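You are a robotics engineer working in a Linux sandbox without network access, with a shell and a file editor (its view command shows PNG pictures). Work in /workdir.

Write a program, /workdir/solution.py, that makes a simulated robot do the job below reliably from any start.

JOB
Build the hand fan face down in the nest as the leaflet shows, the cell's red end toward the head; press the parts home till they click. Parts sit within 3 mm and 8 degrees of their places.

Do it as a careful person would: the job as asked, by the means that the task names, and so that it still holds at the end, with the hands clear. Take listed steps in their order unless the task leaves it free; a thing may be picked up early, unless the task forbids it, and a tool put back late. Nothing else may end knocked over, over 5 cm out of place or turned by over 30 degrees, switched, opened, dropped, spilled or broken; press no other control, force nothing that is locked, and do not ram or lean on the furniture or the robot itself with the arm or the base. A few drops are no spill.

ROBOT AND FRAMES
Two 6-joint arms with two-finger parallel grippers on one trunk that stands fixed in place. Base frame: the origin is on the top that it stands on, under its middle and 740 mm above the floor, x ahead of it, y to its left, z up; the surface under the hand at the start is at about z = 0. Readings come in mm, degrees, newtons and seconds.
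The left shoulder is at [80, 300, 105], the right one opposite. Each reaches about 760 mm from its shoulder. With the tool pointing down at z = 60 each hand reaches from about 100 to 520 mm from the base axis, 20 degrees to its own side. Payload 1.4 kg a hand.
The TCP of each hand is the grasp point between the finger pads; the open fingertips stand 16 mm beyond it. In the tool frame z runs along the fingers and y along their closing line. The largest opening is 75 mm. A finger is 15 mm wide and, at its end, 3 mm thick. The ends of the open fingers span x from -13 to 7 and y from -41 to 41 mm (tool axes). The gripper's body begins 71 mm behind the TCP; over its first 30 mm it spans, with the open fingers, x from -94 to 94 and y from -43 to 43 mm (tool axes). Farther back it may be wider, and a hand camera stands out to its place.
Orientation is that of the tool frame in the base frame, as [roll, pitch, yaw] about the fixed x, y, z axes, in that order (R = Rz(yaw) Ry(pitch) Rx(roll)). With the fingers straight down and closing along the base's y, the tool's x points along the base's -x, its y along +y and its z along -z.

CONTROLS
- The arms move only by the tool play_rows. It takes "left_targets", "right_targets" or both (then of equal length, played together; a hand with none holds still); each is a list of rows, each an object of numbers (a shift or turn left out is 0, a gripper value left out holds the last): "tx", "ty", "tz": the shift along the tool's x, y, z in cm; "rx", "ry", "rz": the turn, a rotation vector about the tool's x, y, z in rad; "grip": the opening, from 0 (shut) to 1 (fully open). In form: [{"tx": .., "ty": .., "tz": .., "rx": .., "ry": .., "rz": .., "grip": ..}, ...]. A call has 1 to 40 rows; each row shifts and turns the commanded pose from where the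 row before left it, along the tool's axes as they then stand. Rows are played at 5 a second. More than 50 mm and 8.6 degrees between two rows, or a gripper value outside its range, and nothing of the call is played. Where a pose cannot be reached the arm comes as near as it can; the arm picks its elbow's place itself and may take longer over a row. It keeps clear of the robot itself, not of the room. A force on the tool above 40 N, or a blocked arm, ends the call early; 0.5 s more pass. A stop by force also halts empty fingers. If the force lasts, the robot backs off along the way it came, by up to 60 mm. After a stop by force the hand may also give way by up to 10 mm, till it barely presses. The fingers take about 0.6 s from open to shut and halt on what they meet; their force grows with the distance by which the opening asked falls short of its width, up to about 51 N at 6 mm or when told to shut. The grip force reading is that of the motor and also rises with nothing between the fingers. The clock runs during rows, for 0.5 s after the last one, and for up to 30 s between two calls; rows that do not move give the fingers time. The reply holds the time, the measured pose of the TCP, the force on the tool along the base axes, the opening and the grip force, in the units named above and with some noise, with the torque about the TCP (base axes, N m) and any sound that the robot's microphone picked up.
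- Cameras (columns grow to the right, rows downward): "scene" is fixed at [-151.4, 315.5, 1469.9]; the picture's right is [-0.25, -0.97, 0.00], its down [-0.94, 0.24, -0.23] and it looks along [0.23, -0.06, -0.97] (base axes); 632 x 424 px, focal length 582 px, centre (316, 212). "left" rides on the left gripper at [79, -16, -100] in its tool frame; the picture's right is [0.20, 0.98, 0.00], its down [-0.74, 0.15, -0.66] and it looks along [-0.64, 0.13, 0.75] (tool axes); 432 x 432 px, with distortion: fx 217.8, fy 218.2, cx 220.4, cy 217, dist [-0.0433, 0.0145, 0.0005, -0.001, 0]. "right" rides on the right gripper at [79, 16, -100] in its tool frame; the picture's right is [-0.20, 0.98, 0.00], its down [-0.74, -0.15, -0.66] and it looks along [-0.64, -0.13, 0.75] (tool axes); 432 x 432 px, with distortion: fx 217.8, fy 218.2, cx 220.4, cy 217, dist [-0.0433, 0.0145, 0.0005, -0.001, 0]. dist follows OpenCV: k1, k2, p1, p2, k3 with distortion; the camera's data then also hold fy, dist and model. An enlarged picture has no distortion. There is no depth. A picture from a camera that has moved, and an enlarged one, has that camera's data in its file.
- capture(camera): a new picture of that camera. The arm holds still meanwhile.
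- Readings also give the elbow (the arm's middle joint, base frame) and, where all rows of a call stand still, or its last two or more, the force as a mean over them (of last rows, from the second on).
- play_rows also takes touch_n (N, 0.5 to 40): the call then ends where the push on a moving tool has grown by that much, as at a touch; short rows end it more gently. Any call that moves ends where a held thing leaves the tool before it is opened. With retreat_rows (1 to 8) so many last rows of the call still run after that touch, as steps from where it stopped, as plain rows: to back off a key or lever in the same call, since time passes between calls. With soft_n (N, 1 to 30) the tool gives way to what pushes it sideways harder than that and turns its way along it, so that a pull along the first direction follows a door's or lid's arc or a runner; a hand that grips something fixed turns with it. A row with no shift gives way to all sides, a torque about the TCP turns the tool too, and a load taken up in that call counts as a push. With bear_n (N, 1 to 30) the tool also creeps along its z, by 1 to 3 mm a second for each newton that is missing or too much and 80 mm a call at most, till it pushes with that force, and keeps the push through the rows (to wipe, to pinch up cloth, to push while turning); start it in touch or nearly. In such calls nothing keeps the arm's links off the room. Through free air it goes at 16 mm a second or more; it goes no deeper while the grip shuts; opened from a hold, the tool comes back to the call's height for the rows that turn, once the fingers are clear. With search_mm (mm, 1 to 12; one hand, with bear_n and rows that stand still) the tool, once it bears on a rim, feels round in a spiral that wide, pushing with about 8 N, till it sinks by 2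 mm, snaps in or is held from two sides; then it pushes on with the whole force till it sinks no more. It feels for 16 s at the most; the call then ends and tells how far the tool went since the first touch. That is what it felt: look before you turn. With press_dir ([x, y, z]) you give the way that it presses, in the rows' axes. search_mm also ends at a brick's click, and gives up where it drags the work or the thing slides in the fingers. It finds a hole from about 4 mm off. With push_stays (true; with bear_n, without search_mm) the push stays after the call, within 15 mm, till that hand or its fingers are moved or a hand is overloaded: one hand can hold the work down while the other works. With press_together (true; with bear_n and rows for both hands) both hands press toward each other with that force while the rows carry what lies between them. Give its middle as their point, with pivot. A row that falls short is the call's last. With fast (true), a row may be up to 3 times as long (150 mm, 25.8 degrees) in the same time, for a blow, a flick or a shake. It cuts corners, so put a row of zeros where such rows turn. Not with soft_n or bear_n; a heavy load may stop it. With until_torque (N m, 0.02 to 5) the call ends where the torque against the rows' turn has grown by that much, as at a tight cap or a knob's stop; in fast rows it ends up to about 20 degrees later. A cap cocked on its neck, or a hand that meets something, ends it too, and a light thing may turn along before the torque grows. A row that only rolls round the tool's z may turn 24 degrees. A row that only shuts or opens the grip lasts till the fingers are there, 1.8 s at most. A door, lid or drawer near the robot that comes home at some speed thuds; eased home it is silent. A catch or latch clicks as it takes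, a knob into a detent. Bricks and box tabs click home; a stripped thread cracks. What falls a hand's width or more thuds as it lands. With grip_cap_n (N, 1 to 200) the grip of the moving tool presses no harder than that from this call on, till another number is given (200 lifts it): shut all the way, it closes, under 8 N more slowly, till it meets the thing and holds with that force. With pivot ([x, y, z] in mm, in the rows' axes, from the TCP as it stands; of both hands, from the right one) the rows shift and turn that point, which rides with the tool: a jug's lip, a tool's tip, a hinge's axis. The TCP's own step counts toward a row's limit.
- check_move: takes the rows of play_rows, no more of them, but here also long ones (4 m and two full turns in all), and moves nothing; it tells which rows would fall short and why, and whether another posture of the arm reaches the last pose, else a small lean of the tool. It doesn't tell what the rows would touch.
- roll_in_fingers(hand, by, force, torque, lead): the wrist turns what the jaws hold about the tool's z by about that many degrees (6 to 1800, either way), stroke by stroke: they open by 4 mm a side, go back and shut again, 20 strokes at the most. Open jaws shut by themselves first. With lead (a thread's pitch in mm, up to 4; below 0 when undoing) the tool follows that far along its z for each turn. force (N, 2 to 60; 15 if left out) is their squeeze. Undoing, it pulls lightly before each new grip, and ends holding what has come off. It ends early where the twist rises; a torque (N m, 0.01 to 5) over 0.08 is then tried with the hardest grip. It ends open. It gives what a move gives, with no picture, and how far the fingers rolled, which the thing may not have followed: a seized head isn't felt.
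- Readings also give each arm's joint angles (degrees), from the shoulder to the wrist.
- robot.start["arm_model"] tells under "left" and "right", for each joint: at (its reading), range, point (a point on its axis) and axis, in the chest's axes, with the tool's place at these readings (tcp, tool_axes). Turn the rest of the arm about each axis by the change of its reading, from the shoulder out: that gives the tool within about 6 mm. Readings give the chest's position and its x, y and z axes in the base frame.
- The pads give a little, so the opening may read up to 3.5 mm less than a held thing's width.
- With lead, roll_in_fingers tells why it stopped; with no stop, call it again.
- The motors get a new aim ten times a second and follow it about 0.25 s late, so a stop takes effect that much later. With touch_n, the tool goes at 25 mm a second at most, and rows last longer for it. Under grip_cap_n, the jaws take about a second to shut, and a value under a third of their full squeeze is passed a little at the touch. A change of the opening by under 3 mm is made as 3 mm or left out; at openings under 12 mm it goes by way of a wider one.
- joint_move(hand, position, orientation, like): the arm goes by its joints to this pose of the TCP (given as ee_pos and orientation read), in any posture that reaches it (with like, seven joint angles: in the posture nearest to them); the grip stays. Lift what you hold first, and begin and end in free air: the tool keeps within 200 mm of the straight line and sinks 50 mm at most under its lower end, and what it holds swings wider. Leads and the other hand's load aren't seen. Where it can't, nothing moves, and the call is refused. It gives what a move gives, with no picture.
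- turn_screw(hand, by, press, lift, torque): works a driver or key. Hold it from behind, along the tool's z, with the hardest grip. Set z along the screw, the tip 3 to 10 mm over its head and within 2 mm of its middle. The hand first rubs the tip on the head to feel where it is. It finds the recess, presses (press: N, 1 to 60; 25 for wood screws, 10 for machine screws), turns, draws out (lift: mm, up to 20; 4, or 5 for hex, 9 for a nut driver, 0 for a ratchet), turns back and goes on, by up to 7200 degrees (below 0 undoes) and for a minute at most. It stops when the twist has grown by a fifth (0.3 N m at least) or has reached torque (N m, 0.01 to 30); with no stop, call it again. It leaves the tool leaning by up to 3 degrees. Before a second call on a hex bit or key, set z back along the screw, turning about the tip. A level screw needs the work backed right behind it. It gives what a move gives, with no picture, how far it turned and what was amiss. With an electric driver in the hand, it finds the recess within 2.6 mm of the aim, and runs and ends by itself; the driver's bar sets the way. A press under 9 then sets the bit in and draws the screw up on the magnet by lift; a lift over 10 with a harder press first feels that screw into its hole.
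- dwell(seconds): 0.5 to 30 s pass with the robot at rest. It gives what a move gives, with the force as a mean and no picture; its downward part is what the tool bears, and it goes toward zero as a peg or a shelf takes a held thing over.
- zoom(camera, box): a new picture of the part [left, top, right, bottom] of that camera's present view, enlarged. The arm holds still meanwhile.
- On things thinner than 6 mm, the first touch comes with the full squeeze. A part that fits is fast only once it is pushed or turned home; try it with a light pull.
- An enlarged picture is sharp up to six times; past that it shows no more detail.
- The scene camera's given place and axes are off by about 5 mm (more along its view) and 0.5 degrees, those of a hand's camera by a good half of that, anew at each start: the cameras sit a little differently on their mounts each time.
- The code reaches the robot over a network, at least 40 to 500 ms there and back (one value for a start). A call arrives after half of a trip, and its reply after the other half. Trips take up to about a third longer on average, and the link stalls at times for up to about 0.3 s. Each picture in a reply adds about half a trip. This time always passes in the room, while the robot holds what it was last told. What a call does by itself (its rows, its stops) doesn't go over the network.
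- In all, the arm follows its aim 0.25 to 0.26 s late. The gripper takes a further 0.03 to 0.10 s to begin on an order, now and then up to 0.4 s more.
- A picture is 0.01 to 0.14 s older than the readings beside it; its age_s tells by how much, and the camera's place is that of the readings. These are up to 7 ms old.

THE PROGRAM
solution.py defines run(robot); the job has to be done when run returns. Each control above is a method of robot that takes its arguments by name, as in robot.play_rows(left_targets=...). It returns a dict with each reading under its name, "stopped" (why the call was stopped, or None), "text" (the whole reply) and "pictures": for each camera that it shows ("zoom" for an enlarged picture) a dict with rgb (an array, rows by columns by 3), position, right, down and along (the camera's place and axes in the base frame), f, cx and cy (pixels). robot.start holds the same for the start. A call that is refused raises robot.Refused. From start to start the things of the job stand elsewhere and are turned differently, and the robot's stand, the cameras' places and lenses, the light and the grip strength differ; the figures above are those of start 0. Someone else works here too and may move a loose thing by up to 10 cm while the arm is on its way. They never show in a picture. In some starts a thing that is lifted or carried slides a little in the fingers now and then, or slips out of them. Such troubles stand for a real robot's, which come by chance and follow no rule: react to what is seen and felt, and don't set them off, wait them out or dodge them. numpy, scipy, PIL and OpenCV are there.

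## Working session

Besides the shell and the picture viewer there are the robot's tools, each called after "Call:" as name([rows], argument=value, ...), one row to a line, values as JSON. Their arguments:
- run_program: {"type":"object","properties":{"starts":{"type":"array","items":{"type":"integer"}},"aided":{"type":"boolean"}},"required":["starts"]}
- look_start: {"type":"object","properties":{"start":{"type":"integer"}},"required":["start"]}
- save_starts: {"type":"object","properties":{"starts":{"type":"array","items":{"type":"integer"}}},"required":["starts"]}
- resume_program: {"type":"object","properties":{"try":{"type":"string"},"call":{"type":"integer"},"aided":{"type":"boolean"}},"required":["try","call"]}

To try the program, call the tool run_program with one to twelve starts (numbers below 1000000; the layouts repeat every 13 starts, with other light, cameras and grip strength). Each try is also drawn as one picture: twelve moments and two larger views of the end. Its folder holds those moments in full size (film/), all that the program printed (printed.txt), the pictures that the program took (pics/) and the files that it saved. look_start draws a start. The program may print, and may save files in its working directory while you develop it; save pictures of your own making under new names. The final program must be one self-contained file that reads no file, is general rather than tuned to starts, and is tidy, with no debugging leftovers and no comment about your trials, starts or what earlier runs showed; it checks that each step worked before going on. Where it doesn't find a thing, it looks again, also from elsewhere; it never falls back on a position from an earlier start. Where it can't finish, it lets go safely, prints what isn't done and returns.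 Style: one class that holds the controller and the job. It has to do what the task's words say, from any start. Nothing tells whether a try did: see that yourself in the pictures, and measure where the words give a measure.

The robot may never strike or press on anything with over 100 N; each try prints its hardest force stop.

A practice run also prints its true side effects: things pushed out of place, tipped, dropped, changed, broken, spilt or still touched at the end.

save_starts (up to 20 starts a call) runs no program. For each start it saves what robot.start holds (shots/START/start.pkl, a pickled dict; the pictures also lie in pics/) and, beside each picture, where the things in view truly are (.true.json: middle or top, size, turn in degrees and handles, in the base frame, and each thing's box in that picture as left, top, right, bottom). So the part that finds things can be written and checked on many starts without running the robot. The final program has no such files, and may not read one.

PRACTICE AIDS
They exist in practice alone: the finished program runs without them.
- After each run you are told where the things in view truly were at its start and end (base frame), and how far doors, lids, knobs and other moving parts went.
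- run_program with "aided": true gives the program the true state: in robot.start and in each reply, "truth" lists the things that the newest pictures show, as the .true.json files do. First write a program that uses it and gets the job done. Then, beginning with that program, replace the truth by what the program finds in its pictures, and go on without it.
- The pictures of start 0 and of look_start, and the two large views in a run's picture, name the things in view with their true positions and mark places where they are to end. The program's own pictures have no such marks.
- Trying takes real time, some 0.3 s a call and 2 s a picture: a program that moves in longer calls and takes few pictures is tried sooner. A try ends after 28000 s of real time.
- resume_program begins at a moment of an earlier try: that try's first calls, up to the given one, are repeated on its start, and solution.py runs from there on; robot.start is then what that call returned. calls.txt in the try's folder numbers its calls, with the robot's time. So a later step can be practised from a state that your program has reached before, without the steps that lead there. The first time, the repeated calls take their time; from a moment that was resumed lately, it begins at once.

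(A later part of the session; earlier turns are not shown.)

```bash
cd /workdir && ls && wc -l src/* dev/*
```

```text
__pycache__
dev
mk
pics
runs
shots
solution.py
src
start0
tmp
   144 src/a_geo.py
   283 src/b_vis.py
   191 src/c_models.py
   156 src/d_arm.py
   435 src/e_job.py
   187 src/f_find.py
   111 src/g_plan.py
   306 src/h_move.py
     4 src/z_run.py
    48 dev/devlib.py
     6 dev/full.py
   105 dev/geo.py
    95 dev/lib0.py
   114 dev/m.py
     7 dev/off.py
    10 dev/res.sh
    21 dev/sm.py
    35 dev/t1.py
    69 dev/t2.py
    23 dev/t3.py
    68 dev/t4.py
    66 dev/tools.py
   177 dev/vis.py
  2661 total
```

```bash
cd /workdir && cat src/h_move.py
```

```text
    # ------------------------------------------------------------ taking and setting down

    def sight(self, arm, part, T):
        """The pose of a loose part in a close look, if it still lies about at T."""
        view = self.look(arm, apply(T, part.middle), part.radius + 14)
        self.keep(view, "sight " + part.name) #D
        poses = [pose(T[:3, 3] + [0, 0, h], rot("z", a) @ T[:3, :3]) for a in (-4, 0, 4) for h in (-2, 1, 4)]
        seen, met = self.locate(view, part, poses, 12, (4, 4, 2, 0.5, 0.5, 4), self.fixed())
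        if met < 0.38:
            print("  sight failed", met) #D
            return None
        expected = pose([*seen[:2, 3], T[2, 3]], rot("z", heading(seen @ inv(T))) @ T[:3, :3])
        free = seen[2, 3] - T[2, 3] #D
        seen, met, _ = fit([(view, part.shape)], seen, (4, 4, 1.2, 0.5, 0.5, 4), 0.4, self.fixed(), expected)
        print("  sight", offset(T, seen) * [1, 1, 1, 57, 57, 57], met, "r", np.linalg.norm(seen[:2, 3] - arm.base), "free z", free) #D
        return seen

    def regard(self, load, view, sigma):
        """Updates the pose of the held part from a picture, allowing for its having slid in the fingers."""
        shape, hand = load.part.shape, self.hand(load.arm)
        expected, cell = hand @ load.pose, max(0.5, 1.3 * shape.gleam)
        guesses = [expected] + search(view, shape, [expected], 3, cell, keep=2)
        T, met, _ = best_fit(view, shape, guesses, spread_of(sigma, hand), 0.6, expected=expected)
        slides = [hand @ pose([0, 0, TIP + z]) @ spin("y", a) @ pose([0, 0, -TIP]) @ load.pose
                  for z in (-3, 0, 3, 6) for a in range(-18, 19, 6)]
        slid, better, _ = best_fit(view, shape, search(view, shape, slides, 9, cell),
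                                   spread_of((3, 1, 3, 2, 6, 2), hand), 0.8)
        before, first = load.pose, met #D
        if better > max(met + 0.08, 0.42):
            T, met = slid, better
        if met > 0.33:
            load.pose = inv(hand) @ T
        print("  in hand", offset(before, load.pose) * [1, 1, 1, 57, 57, 57], first, better, "SLID" if met > first else "") #D

    def look_at_load(self, load, more):
        return self.look(load.arm, apply(self.hand(load.arm) @ load.pose, load.part.middle), load.part.radius + more)

    def depth_of(self, way, T):
        """How far the fingertips reach below the top of the part at T."""
        return apply(T, way.part.shape.V)[:, 2].max() - apply(T @ way.grasp.pose, [0, 0, TIP])[2] + way.grasp.lean / 9

    def pick(self, way):
        """Goes to a loose part, takes a close look and takes it."""
        arm, part = way.arm, way.part
        self.failed.append(way.start @ way.grasp.pose)
        self.grip(arm, way.grasp.opening)
        self.travel(arm, raised(way.start @ way.grasp.pose, self.depth_of(way, way.start) + 18))
        seen = self.sight(arm, part, way.start)
        if seen is None:
            self.forget(part, way.start[:3, 3])
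            raise RuntimeError("the %s is no longer where it was" % part.name)
        self.take(way, seen, 22)
        self.failed.pop()

    def take(self, way, T, lift):
        """Lowers the open fingers round the part at T, grips it and lifts it."""
        arm, part, grasp = way.arm, way.part, way.grasp
        goal = T @ grasp.pose
        above = raised(goal, self.depth_of(way, T) + 3)
        self.slide(arm, above)
        self.settle(arm, above, within=(2, 0.7, 0.7, 1.5), tries=3)
        self.slide(arm, raised(goal, 1), 6)
        self.settle(arm, goal, within=(0.35, 0.6, 0.6, 2), tries=5)
        before = self.hand(arm)
        there = np.linalg.norm(offset(goal, before)[:3]) < 3
        if there:
            self.grip(arm, 0, part.squeeze)
        print("  grip", arm.width, grasp.width, "off", offset(goal, before)[:3], offset(goal, self.hand(arm))[:3]) #D
        if not (there and -5 < arm.width - grasp.width < 2):
            self.let_go(arm, grasp.opening, above[2, 3] - goal[2, 3] + 15)
            self.forget(part, T[:3, 3])
            raise RuntimeError("the fingers missed the " + part.name)
        way.pose, way.width = inv(before) @ T, arm.width
        way.pose[1, 3] = inv(grasp.pose)[1, 3]
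        arm.load = way
        self.places.pop(part.name, None)
        self.remap()
        self.slide(arm, raised(self.hand(arm), lift), 8)
        view = self.look_at_load(way, 8)
        self.keep(view, "held " + part.name) #D
        self.regard(way, view, (0.6, 0.3, 0.5, 1, 2, 2))

    def let_go(self, arm, width, rise):
        arm.load = None
        self.grip(arm, width)
        self.slide(arm, raised(self.hand(arm), rise), 8)

    def set_down(self, load):
        arm, part = load.arm, load.part
        self.travel(arm, raised(load.low @ inv(load.pose), 18))
        self.regard(load, self.look_at_load(load, 8), (0.15, 0.1, 0.15, 0.3, 0.5, 0.5))
        goal = load.low @ inv(load.pose)
        self.slide(arm, raised(goal, 1.5), 5)
        self.follow(arm, [self.dipped(arm, self.joints(arm), self.hand(arm)[2, 3] - goal[2, 3] + 0.8)])
        self.relax(arm)
        self.places[part.name] = load.rest
        self.let_go(arm, load.grasp.opening + 4, 30)
        self.remap()

    # ------------------------------------------------------------ fitting parts in

    def seat_in(self, view, part, seat, screens):
        """Poses of the nest and of a seat in it as this picture shows them, whatever is left of the arm's errors."""
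        middle = pose(apply(inv(self.nest), ground(view, view.size / 2, 30)))
        shape = joined([(self.assembly, inv(middle))])
        expected = self.nest @ middle
        guesses = [expected] + search(view, shape, [raised(expected, h) for h in (-2, 0, 2)], 5, 0.7, screens, keep=2)
        T, met, _ = best_fit(view, shape, guesses, [1.5, 1.5, 1, 0.25, 0.25, 0.4], 1, screens, expected, 2500)
        print("  nest", offset(expected, T) * [1, 1, 1, 57, 57, 57], met) #D
        nest_pose = work = T @ inv(middle)
        if part.host != "nest":
            parts = joined([(self.things[name].shape, inv(middle) @ P) for name, P in self.built.items() if name != "nest"])
            before = T #D
            T, met, _ = fit([(view, parts)], T, [0.5, 0.5, 0.2, 0.1, 0.1, 0.7], 0.7, screens, count=2000)
            print("  work", offset(before, T) * [1, 1, 1, 57, 57, 57], met) #D
            work = T @ inv(middle)
        return nest_pose, work @ seat

    def lower_in(self, load, aside):
        """One try at lowering the held part into its seat; gives the height above the seat that it came to."""
        arm, part = load.arm, load.part

        def above(height):
            return raised(seat, height) @ inv(load.pose)

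        def gap():
            return (inv(seat) @ self.hand(arm) @ load.pose)[:3, 3]

        view = self.look_at_load(load, 28)
        self.keep(view, "hover " + part.name) #D
        self.regard(load, view, (0.15, 0.1, 0.15, 0.3, 0.5, 0.5))
        nest, seat = self.seat_in(view, part, load.seat @ pose([*aside, 0]), [(part.shape, self.hand(arm) @ load.pose)])
        self.drawn(view, [(self.assembly, nest), (part.shape, self.hand(arm) @ load.pose)], "hover " + part.name) #D
        end = max(part.short, part.catch - 0.5)
        for entry in part.entries:
            start = tool_pose(arm.build, self.dipped(arm, joint_angles(arm.build, above(entry - 0.5)), -2.5))
            self.slide(arm, start, 5)
            self.settle(arm, start, load.pose[:3, 3])
            first = gap() #D
            self.follow(arm, [self.dipped(arm, self.joints(arm), gap()[2] - max(entry - 2.5, end))])
            print("  start", first, "dipped", gap()) #D
        height = np.inf
        while end + 1.5 < gap()[2] < height - 1:
            height = gap()[2]
            self.slide(arm, above(max(end, height - 4.5)), 3)
            print("  slid", gap()) #D
        if not part.short and gap()[2] < end + 3:
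            self.bear(arm, above(end), load.pose[:3, 3], 2)
        print("  lowered", gap(), arm.force) #D
        height = gap()[2]
        self.relax(arm)
        return height

    def insert(self, load):
        """Brings the held part into its seat, as deep as it goes lightly, and lets go."""
        arm, part = load.arm, load.part
        self.travel(arm, raised(self.nest @ load.seat, part.entries[0] + 9) @ inv(load.pose))
        self.checkpoint("over " + part.name) #D
        for n, aside in enumerate([(0, 0), (0, 0), (0, -0.7), (0, 0.7), (0.7, 0), (-0.7, 0)]):
            if n:
                self.slide(arm, raised(self.hand(arm), part.entries[0] + 7 - height), 5)
            height = self.lower_in(load, aside)
            if height < max(part.short + 1.5, part.catch) + 1 + 0.2 * n or self.clicks > self.clicks_due():
                break
        self.let_go(arm, load.grasp.width + 6, self.depth_of(load, np.eye(4)) + 10)

    def clicks_due(self):
        return sum(part.catch > 0 for part in self.parts if part.name in self.built)

    def inspect(self, arm, part, seat):
        """Poses, as the arm sees them now, of a seat and of the part that should be in it (None if not seen)."""
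        view = self.look(arm, apply(self.nest @ seat, part.middle), part.radius + 25)
        nest, seat = self.seat_in(view, part, seat, [(part.shape, self.nest @ seat)])
        screens, cell = [(self.assembly, nest)], max(0.5, 1.3 * part.shape.gleam)
        T, met, _ = best_fit(view, part.shape, [raised(seat, height) for height in (0, 2, 4)],
                             [0.4, 0.4, 3, 2, 2, 2], 1, screens, seat)
        lean = min(15, 300 / part.radius)
        askew = [raised(seat, height) @ spin("xy", tilt) for height in (3, 7)
                 for tilt in ((0, 0), (lean, 0), (-lean, 0), (0, lean), (0, -lean))]
        other, better, _ = best_fit(view, part.shape, search(view, part.shape, askew, 8, cell, screens),
                                    [3, 3, 3, 8, 8, 6], 1, screens)
        first = met #D
        if better > max(met + 0.08, 0.42):
            T, met = other, better
        self.keep(view, "placed " + part.name) #D
        self.drawn(view, [(self.assembly, nest), (part.shape, T)], "placed " + part.name) #D
        print("  placed", offset(np.eye(4), inv(seat) @ T) * [1, 1, 1, 57, 57, 57], first, better, "ASKEW" if met > first else "") #D
        if T[2, 3] < seat[2, 3]:
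            T = at_height(view, part, T, seat[2, 3])
        return seat, T if met > 0.27 else None

    def poise(self, arm, part, seat, presses):
        """Brings the fingertips over a part, ready to press it; gives their pose in the seat's frame."""
        self.remap(without=("nest",))
        _, T, hold = max(((*self.best_turn(arm, part, self.nest @ seat, hold, hold.width), hold) for hold in presses),
                         key=lambda o: o[0] - np.linalg.norm(offset(self.hand(arm), o[1] @ o[2].pose)[3:]) / 20)
        self.remap(also=[(part.shape, raised(self.nest @ seat, 4))])
        self.travel(arm, raised(T @ hold.pose, 18))
        self.grip(arm, hold.width)
        return inv(self.nest @ seat) @ T @ hold.pose

    def push(self, arm, goal, most):
        """Presses with the fingertips, harder and harder till it clicks or the force is at its most."""
        self.slide(arm, raised(goal, 5), 5)
        self.settle(arm, raised(goal, 5), within=(1, 0.5, 0.5, 2))
        self.slide(arm, goal, 3)
        for force in range(4, most + 1, 5):
            if not self.bear(arm, goal, (0, 0, TIP), force) or self.clicks > self.clicks_due():
                break
        print("  push", force, offset(goal, self.hand(arm))[:3], arm.force) #D
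        self.relax(arm)
        self.slide(arm, raised(self.hand(arm), 18), 8)

    def drive_home(self, way):
        """Checks the part in its seat and presses it till it clicks; gives its pose in the nest, if it is home.

        A part that will not go home is taken out again."""
        arm, part = way.arm, way.part
        for n in range(4):
            press = self.poise(arm, part, way.seat, part.presses[n % len(part.presses)])
            seat, T = self.inspect(arm, part, way.seat)
            clicked = self.clicks > self.clicks_due()
            if T is None:
                break
            miss = offset(np.eye(4), inv(seat) @ T)
            aside, height, tilt = np.linalg.norm(miss[:2]), miss[2], np.degrees(np.linalg.norm(miss[3:5]))
            down = aside < 1.8 and height < 1.8 and tilt < 5
            if clicked or down and (not part.catch or n == 3):
                return way.seat @ spin("z", np.degrees(miss[5]))
            if aside > 2.5 or tilt > 20 or n == 3:
                self.grip(arm, way.grasp.width + 6)
                self.take(way, T, part.entries[0] + 10)
                return None
            self.push(arm, seat @ pose(miss[:3]) @ press, (29 if n else 24) if part.catch else 9)
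            if self.clicks > self.clicks_due():
                return way.seat @ spin("z", np.degrees(miss[5]))
        self.forget(part, seat[:3, 3])
        raise RuntimeError("the %s is not in its seat" % part.name)

    def advance(self, part):
        """Takes the part a stage further: to a better spot on the mat, or home."""
        way = next((arm.load for arm in self.arms if arm.load), None)
        if way is None:
            if part.name not in self.places:
                self.seek(part)
            way = self.plan(part)
            print("plan", part.name, way.arm.side, "direct" if way.seat is not None else "relay", round(way.ease, 2), way.grasp.lean) #D
            self.pick(way)
        if way.seat is None:
            self.set_down(way)
            return
        self.insert(way)
        home = self.drive_home(way)
        if home is not None:
            self.built[part.name] = home
            self.assembly = joined([(self.assembly, np.eye(4)), (part.shape, home)])
            self.clicks, self.failed = self.clicks_due(), []
        self.remap()

    def build_in(self, part):
        trouble = "the %s does not go home" % part.name
        part.searches = 0
        for _ in range(8):
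            try:
                self.advance(part)
            except (RuntimeError, self.robot.Refused) as error:
                trouble = error
                print("TROUBLE", error) #D
                self.checkpoint("trouble") #D
                self.remap()
            if part.name in self.built:
                self.checkpoint("built " + part.name) #D
                return
        raise RuntimeError(trouble)

    # ------------------------------------------------------------ the whole job

    def withdraw(self, arm):
        """Sets down what the hand still holds and takes the hand out of the way."""
        load = arm.load
        if load:
            rest = load.part.rests[0]
            load.rest = load.low = pose(self.free_spots(load.part, self.hand(arm))[0]) @ spin(
                "z", heading(self.hand(arm) @ load.pose)) @ rest
            self.set_down(load)
        if not arm.parked:
            self.park(arm)

    def run(self):
        try:
            self.get_ready()
            self.checkpoint("ready") #D
            self.survey(thorough=True)
            self.checkpoint("surveyed") #D
            for part in self.parts:
                self.build_in(part)
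        except (RuntimeError, self.robot.Refused) as error:
            print("Stopped: %s." % error)
        for arm in self.arms:
            try:
                self.withdraw(arm)
            except (RuntimeError, self.robot.Refused) as error:
                print("The %s hand is not clear: %s." % (arm.side, error))
        left = [part.name for part in self.parts if part.name not in self.built]
        print("Not built in: %s." % ", ".join(left) if left else "The fan is built.")
```

```bash
cd /workdir && cat src/a_geo.py src/b_vis.py
```

```text
"""Builds the hand fan in its nest, part by part as the leaflet shows.

Lengths are in mm and angles in degrees. Every part has an edge model in its own frame (origin under its
middle, +y toward the fan's head). Laying these models on the camera pictures gives the parts' poses, the
errors of the arms' readings and the pose of whatever is in the fingers.
"""
from types import SimpleNamespace

import cv2
import numpy as np
from scipy import ndimage
from scipy.optimize import least_squares
from scipy.spatial import cKDTree
from scipy.spatial.transform import Rotation

# ---------------------------------------------------------------- poses


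def pose(p=(0, 0, 0), R=None):
    T = np.eye(4)
    T[:3, 3] = p
    if R is not None:
        T[:3, :3] = R
    return T


def rot(axes, degrees):
    return Rotation.from_euler(axes, degrees, degrees=True).as_matrix()


def spin(axis, degrees):
    return pose(R=rot(axis, degrees))


def inv(T):
    return pose(-T[:3, :3].T @ T[:3, 3], T[:3, :3].T)


def apply(T, points):
    return np.asarray(points, float) @ T[:3, :3].T + T[:3, 3]


def rotvec(R):
    return Rotation.from_matrix(R[:3, :3]).as_rotvec()


def turn(vector):
    return cv2.Rodrigues(np.asarray(vector, float))[0]


def unit(v):
    return v / (np.linalg.norm(v, axis=-1, keepdims=True) + 1e-12)


def heading(T):
    return np.degrees(np.arctan2(T[1, 0] - T[0, 1], T[0, 0] + T[1, 1]))


def wrap(angle, period=360):
    return (angle + period / 2) % period - period / 2


def offset(A, B):
    """Shift (mm) and turn (radians) that bring pose A to pose B, in base axes."""
    return np.r_[B[:3, 3] - A[:3, 3], rotvec(B[:3, :3] @ A[:3, :3].T)]


def nudged(T, step):
    return pose(T[:3, 3] + step[:3], turn(step[3:]) @ T[:3, :3])


def raised(T, height):
    return pose([0, 0, height]) @ T


# ---------------------------------------------------------------- meshes


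def loft(rings, closed=False):
    """Mesh through a row of equally long point rings, joined up or capped at both ends."""
    rings = np.asarray(rings, float)
    n, m = rings.shape[:2]
    faces = []
    for i in range(n if closed else n - 1):
        for j in range(m):
            a, b, c, d = i * m + j, i * m + (j + 1) % m, (i + 1) % n * m + (j + 1) % m, (i + 1) % n * m + j
            faces += [(a, b, c), (a, c, d)]
    if not closed:
        for j in range(1, m - 1):
            faces += [(0, j + 1, j), ((n - 1) * m, (n - 1) * m + j, (n - 1) * m + j + 1)]
    V, F = rings.reshape(-1, 3), np.array(faces)
    return V, F if np.linalg.det(V[F]).sum() > 0 else F[:, ::-1]


def lathe(profile, first=0, last=360, sides=48):
    """An (r, z) outline turned about z."""
    r, z = np.array(profile, float).T
    whole = last - first == 360
    angles = np.radians(np.linspace(first, last, sides + 1)[:sides + 1 - whole])
    return loft([np.c_[r * np.cos(a), r * np.sin(a), z] for a in angles], whole)


def turned(profile):
    """A full round body with this (r, z) side."""
    a = np.arange(32) * np.pi / 16
    return loft([np.c_[r * np.cos(a), r * np.sin(a), np.full(32, z)] for r, z in profile])


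def tube(inner, outer, low, high, **kw):
    return lathe([(inner, low), (outer, low), (outer, high), (inner, high)], **kw)


def disc(radius, low, high, at=(0, 0), sides=32):
    a = np.arange(sides) * 2 * np.pi / sides
    return prism(np.c_[at[0] + radius * np.cos(a), at[1] + radius * np.sin(a)], low, high)


def prism(outline, low, high, axes=(0, 1, 2)):
    """An outline drawn out along the third of the given axes."""
    return loft([np.c_[outline, np.full(len(outline), h)][:, np.argsort(axes)] for h in (low, high)])


def box(x0, x1, y0, y1, z0, z1):
    return prism([(x0, y0), (x1, y0), (x1, y1), (x0, y1)], z0, z1)


def wire(path):
    """A hair-thin mesh along a level path."""
    path = np.array(path, float)
    side = np.cross(unit(np.gradient(path, axis=0)), [0, 0, 1])
    a = np.arange(4)[:, None] * np.pi / 2
    return loft([p + 0.1 * (np.cos(a) * s + np.sin(a) * [0, 0, 1]) for p, s in zip(path, side)])


def moved(mesh, T):
    return apply(T, mesh[0]), mesh[1]


def repeated(meshes, times):
    return [moved(mesh, spin("z", 360 * k / times)) for mesh in meshes for k in range(times)]


def mirrored(mesh):
    return [mesh, (mesh[0] * [-1, 1, 1], mesh[1][:, ::-1])]


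def solid(meshes, plain=()):
    """Meshes joined into one shape, with the edges that a camera can see; those of plain meshes are left out."""
    marked, meshes = len(meshes), [*meshes, *plain]
    starts = np.cumsum([0] + [len(V) for V, _ in meshes])
    V = np.vstack([V for V, _ in meshes])
    F = np.vstack([F + s for (_, F), s in zip(meshes, starts)])
    a, b, c = V[F].transpose(1, 0, 2)
    normal = unit(np.cross(b - a, c - a))
    sides = np.sort(F[:, [0, 1, 1, 2, 2, 0]].reshape(-1, 2), axis=1)
    order = np.lexsort(sides.T)
    edges, beside = sides[order[::2]], order.reshape(-1, 2) // 3
    bend = np.abs((normal[beside[:, 0]] * normal[beside[:, 1]]).sum(1))
    keep = (bend < 0.99995) & (edges[:, 0] < starts[marked])
    return SimpleNamespace(V=V, F=F, normal=normal, edges=edges[keep], beside=beside[keep], sharp=bend[keep] < 0.93,
                           gleam=0)


def joined(items):
    """One shape made of (shape, pose) pairs."""
    vertices, faces = (np.cumsum([0] + [len(getattr(shape, key)) for shape, _ in items]) for key in "VF")
    pieces = [(apply(T, s.V), s.F + v, s.normal @ T[:3, :3].T, s.edges + v, s.beside + f, s.sharp)
              for (s, T), v, f in zip(items, vertices, faces)]
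    names = "V", "F", "normal", "edges", "beside", "sharp"
    return SimpleNamespace(gleam=0, **{name: np.concatenate(piece) for name, piece in zip(names, zip(*pieces))})


def facing(shape, eye):
    return ((eye - shape.V[shape.F[:, 0]]) * shape.normal).sum(1) > 0


def hides(shape, eye, points):
    """Which of the points lie behind the shape as seen from the eye."""
    a, b, c = (shape.V[shape.F[facing(shape, eye)]] - eye).transpose(1, 0, 2)
    volume = (a * np.cross(b, c)).sum(1)[:, None]
    rays = (points - eye).astype(np.float32)
    u, v, w = (rays @ (np.cross(p, q) / volume).T.astype(np.float32) for p, q in ((b, c), (c, a), (a, b)))
    beyond = 1 + 0.25 / np.linalg.norm(rays, axis=1, keepdims=True)
    return ((np.minimum(np.minimum(u, v), w) > 0) & (u + v + w > beyond)).any(1)


def outline(shape, eye, count):
    """Evenly spread points on the visible edges, as edge numbers and shares of their length."""
    front = facing(shape, eye)[shape.beside]
    seen = np.flatnonzero((front[:, 0] != front[:, 1]) | (shape.sharp & front[:, 0]))
    a, b = shape.V[shape.edges[seen]].transpose(1, 0, 2)
    length = np.linalg.norm(np.cross(b - a, unit(a - eye)), axis=1) + 1e-6
    ends = np.cumsum(length)
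    marks = (np.arange(count) + 0.5) * ends[-1] / count
    k = np.searchsorted(ends, marks)
    edge, share = seen[k], 1 - (ends[k] - marks) / length[k]
    free = ~hides(shape, eye, on_edges(shape, edge, share)[0])
    return edge[free], share[free]


def on_edges(shape, edge, share):
    a, b = shape.V[shape.edges[edge]].transpose(1, 0, 2)
    return a + share[:, None] * (b - a), unit(b - a)


# ---------------------------------------------------------------- pictures


def camera_pose(picture):
    axes = np.c_[picture["right"], picture["down"], picture["along"]]
    return pose(picture["position"], Rotation.from_matrix(axes).as_matrix())


def as_view(picture, T):
    """A picture without distortion, taken from the camera pose T."""
    rgb = picture["rgb"]
    return SimpleNamespace(T=T, rgb=rgb, f=picture["f"], c=np.array([picture["cx"], picture["cy"]]) - 0.5,
                           size=np.array(rgb.shape[1::-1]), screens=[], responses={},
                           smooth=cv2.GaussianBlur(rgb.astype(np.float32), (0, 0), 0.7))


def project(view, points):
    X = apply(inv(view.T), points)
    return view.c + view.f * X[..., :2] / np.maximum(X[..., 2:], 1)


def inside(view, uv, margin=3):
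    return ((uv > margin) & (uv < view.size - 1 - margin)).all(-1)


def ground(view, uv, height=0):
    """Where the rays through these pixels meet a level plane."""
    rays = np.insert((np.asarray(uv) - view.c) / view.f, 2, 1, axis=-1) @ view.T[:3, :3].T
    return view.T[:3, 3] + rays * (height - view.T[2, 3]) / np.minimum(rays[..., 2:], -1e-3)


def sample(image, uv):
    uv = np.float32(uv)
    return cv2.remap(image, uv[..., 0], uv[..., 1], cv2.INTER_LINEAR, borderMode=cv2.BORDER_REPLICATE)


def pixels_per_mm(view, point):
    return view.f / max(apply(inv(view.T), point)[2], 1)


def unscreened(view, X, screens=()):
    """Which points are in the picture and behind none of the (shape, pose) screens."""
    keep = inside(view, project(view, X))
    for screen, S in [*view.screens, *screens]:
        keep[keep] = ~hides(screen, apply(inv(S), view.T[:3, 3]), apply(inv(S), X[keep]))
    return keep


def visible(view, shape, T, screens, count):
    edge, share = outline(shape, apply(inv(T), view.T[:3, 3]), count)
    keep = unscreened(view, apply(T, on_edges(shape, edge, share)[0]), screens)
    return edge[keep], share[keep]


def silhouette(view, shape, T):
    """Mask of the pixels that the shape covers."""
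    mask = np.zeros(view.size[::-1], np.uint8)
    corners = apply(T, shape.V)[shape.F[facing(shape, apply(inv(T), view.T[:3, 3]))]]
    corners = corners[(apply(inv(view.T), corners)[..., 2] > 5).all(1)]
    for triangle in np.rint(project(view, corners)).astype(np.int32):
        cv2.fillConvexPoly(mask, triangle, 1)
    return mask


def green(view, clearly=0.07):
    r, g, b = view.smooth.transpose(2, 0, 1)
    return ((g - r) / (g + r + 10) > clearly) & (g > 0.95 * b)


def screened(view):
    """Mask of the pixels that the view's own hand covers."""
    mask = np.zeros(view.size[::-1], np.uint8)
    for shape, T in view.screens:
        mask |= silhouette(view, shape, T)
    return mask


def red(r, g, b):
    return r - max(g, b) > 0.1 * (r + g + b + 30)


def pale(r, g, b):
    return min(r, g, b) > 85


def tinted(view, part, T):
    """Whether a part at T shows the colour that marks it."""
    if part.tint is None:
        return True
    test, *points = part.tint
    colours = sample(view.smooth, project(view, apply(T, points))[None])[0]
    return sum(test(*colour) for colour in colours) > len(points) / 2


def lines(view, X, along):
    """Pixels of edge points and the normals of the edges there."""
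    uv = project(view, X)
    t = unit(project(view, X + 0.1 * along) - uv)
    return uv, np.stack([-t[..., 1], t[..., 0]], -1)


def match(view, uv, normal, spread, gleam):
    """Offset along the normal to the likeliest colour step for each edge point, and how much it counts.

    With a gleam (pixels) it seeks the middle of a bright line of that half width instead."""
    reach = int(2.5 * (spread + gleam)) + 4
    s = np.arange(-reach, reach + 1)
    line = uv[:, None] + s[:, None] * normal[:, None]
    side = normal[:, None, ::-1] * [1.5, -1.5]
    colour = sum(sample(view.smooth, line + k * side) for k in (-1, 0, 1)) / 3
    if gleam:
        g = -0.5 * gleam ** 2 * ndimage.gaussian_filter1d(colour[..., 0], gleam, order=2, mode="nearest")[:, 1:-1]
    else:
        g = np.linalg.norm(colour[:, 2:] - colour[:, :-2], axis=2) / 2
    a, b, c = g[:, :-2], g[:, 1:-1], g[:, 2:]
    at = s[2:-2] + np.clip(0.5 * (a - c) / np.minimum(a - 2 * b + c, -1e-6), -0.5, 0.5)
    faint = np.minimum(2.5 + 0.045 * colour[:, 2:-2].mean(2), 8)
    weight = ((b > a) & (b >= c) & (b > 2)) * b / (b + faint) * np.exp(-0.5 * (at / spread) ** 2)
    best = np.arange(len(uv)), weight.argmax(1)
    return at[best], weight[best]


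def slopes(view, X, normal, centre):
    """How far edge points move along their normals (pixels) for a shift and a turn about the centre."""
    Y = apply(inv(view.T), X)
    g = np.c_[normal, -(normal * Y[:, :2]).sum(1) / Y[:, 2]] * view.f / Y[:, 2:] @ view.T[:3, :3].T
    return np.c_[g, np.cross(X - centre, g)]


def responses(view, shrink):
    """For eight directions, how clearly an edge of that direction passes each pixel of a smaller copy."""
    if shrink not in view.responses:
        small = cv2.resize(view.smooth, None, fx=1 / shrink, fy=1 / shrink, interpolation=cv2.INTER_AREA)
        gx, gy = (cv2.Sobel(small, cv2.CV_32F, *d, scale=1 / 8) for d in ((1, 0), (0, 1)))
        g = [np.linalg.norm(gx * np.float32(np.cos(a)) + gy * np.float32(np.sin(a)), axis=2)
             for a in np.arange(8) * np.pi / 8]
        view.responses[shrink] = [cv2.GaussianBlur((g[k] - g[k - 4]).clip(0) / (g[k] + 6), (0, 0), 0.8)
                                  for k in range(8)]
    return view.responses[shrink]


def search(view, shape, poses, radius, cell, screens=(), keep=4):
    """The best fitting few of the poses, each shifted level by up to the radius."""
    scale = pixels_per_mm(view, poses[0][:3, 3])
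    shrink = max(1, round(cell * scale))
    n = int(min(radius * scale / shrink + 1, 150))
    maps = [cv2.copyMakeBorder(m, n, n, n, n, cv2.BORDER_CONSTANT, value=float(m.mean()))
            for m in responses(view, shrink)]
    found = []
    for T in poses:
        X, along = on_edges(shape, *visible(view, shape, T, screens, 350))
        if len(X) < 15:
            continue
        X = apply(T, X)
        uv, normal = lines(view, X, along @ T[:3, :3].T)
        kinds = np.round(np.arctan2(normal[:, 1], normal[:, 0]) * 8 / np.pi).astype(int) % 8
        cells = np.clip((uv + 0.5) / shrink, 0, np.array(maps[0].shape[::-1]) - 2 * n - 1).astype(int)
        score = sum(maps[k][v:v + 2 * n + 1, u:u + 2 * n + 1] for k, (u, v) in zip(kinds, cells)) / (len(X) + 10)
        middle = X.mean(0)
        for _ in range(2):
            _, best, _, at = cv2.minMaxLoc(score)
            cv2.circle(score, at, 3, 0, -1)
            shift = ground(view, project(view, middle) + (np.array(at) - n) * shrink, middle[2]) - middle
            found.append((best, pose(shift) @ T))
    return [T for _, T in sorted(found, key=lambda f: -f[0])[:keep]]


def spread_of(sigma, axes=np.eye(4)):
    """Covariance for deviations given in mm and degrees along and about the axes of a pose."""
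    R = np.kron(np.eye(2), axes[:3, :3])
    return R @ np.diag(np.r_[sigma[:3], np.radians(sigma[3:])] ** 2) @ R.T


def fit(sights, T, sigma, reach, screens=(), expected=None, count=700, bloom=0.05):
    """Pose that lays each (view, shape) pair's edges on its picture, from up to reach (mm) off.

    It is held to the expected pose by sigma. Edges may all lie wide or narrow by the bloom (mm), so size alone
    does not settle the distance. Gives the pose T, its covariance (spread), the share of the edges that were met,
    and as gain the length of edge that was met beyond chance."""
    expected = T if expected is None else expected
    firm = np.linalg.inv(spread_of(sigma) if np.ndim(sigma) == 1 else sigma)
    view, shape = sights[0]
    widest = max(reach * pixels_per_mm(view, apply(T, shape.V.mean(0))), 2)
    for spread in np.geomspace(widest, 1.2, 2 + int(np.log(widest / 1.2) / 0.5)):
        marks = [(view, shape, *on_edges(shape, *visible(view, shape, T, screens, count))) for view, shape in sights]
        marks = [m for m in marks if len(m[2]) > 5]
        if not marks:
            return SimpleNamespace(T=T, met=0.0, gain=0.0, spread=np.linalg.inv(firm))
        for _ in range(3):
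            H, b, met, gain = np.pad(firm, (0, 1)), np.append(firm @ offset(T, expected), 0), [], 0
            H[6, 6] = (bloom + 0.2 * sights[0][1].gleam) ** -2
            for view, shape, X, along in marks:
                X, scale = apply(T, X), pixels_per_mm(view, T[:3, 3])
                uv, normal = lines(view, X, along @ T[:3, :3].T)
                away, weight = match(view, uv, normal, spread, shape.gleam * scale)
                J, arms = slopes(view, X, normal, T[:3, 3]), X - X.mean(0)
                J = np.c_[J, (J[:, :3] * arms).sum(1) / np.linalg.norm(arms, axis=1).mean()]
                met.append(weight)
                gain += (weight - 0.25).sum() * np.median(np.linalg.norm(np.diff(uv, axis=0), axis=1)) / scale
                weight = weight / (spread ** 2 + 2 * away ** 2) * 250 / count
                H += J.T @ (J * weight[:, None])
                b += J.T @ (away * weight)
            T = nudged(T, np.linalg.solve(H, b)[:6])
    met = np.concatenate(met)
    return SimpleNamespace(T=T, met=met.sum() / (len(met) + 10), gain=gain, spread=np.linalg.inv(H)[:6, :6])


def best_fit(view, shape, guesses, *args, **more):
    """The best of the fits that begin at the guesses."""
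    fits = [fit([(view, shape)], T, *args, **more) for T in guesses]
    return max(fits, key=lambda f: f.gain, default=SimpleNamespace(T=None, met=0.0, gain=-np.inf))


def likelier(usual, unusual):
    """The usual fit, unless the unusual one explains the picture clearly better."""
    return unusual if unusual.met > 0.4 and unusual.gain > 1.2 * max(usual.gain, 0) + 3 else usual


def at_height(view, part, T, height):
    """The pose T moved along the line of sight till it has the given height."""
    ray = apply(T, part.middle) - view.T[:3, 3]
    return pose(ray * (height - T[2, 3]) / ray[2]) @ T
```

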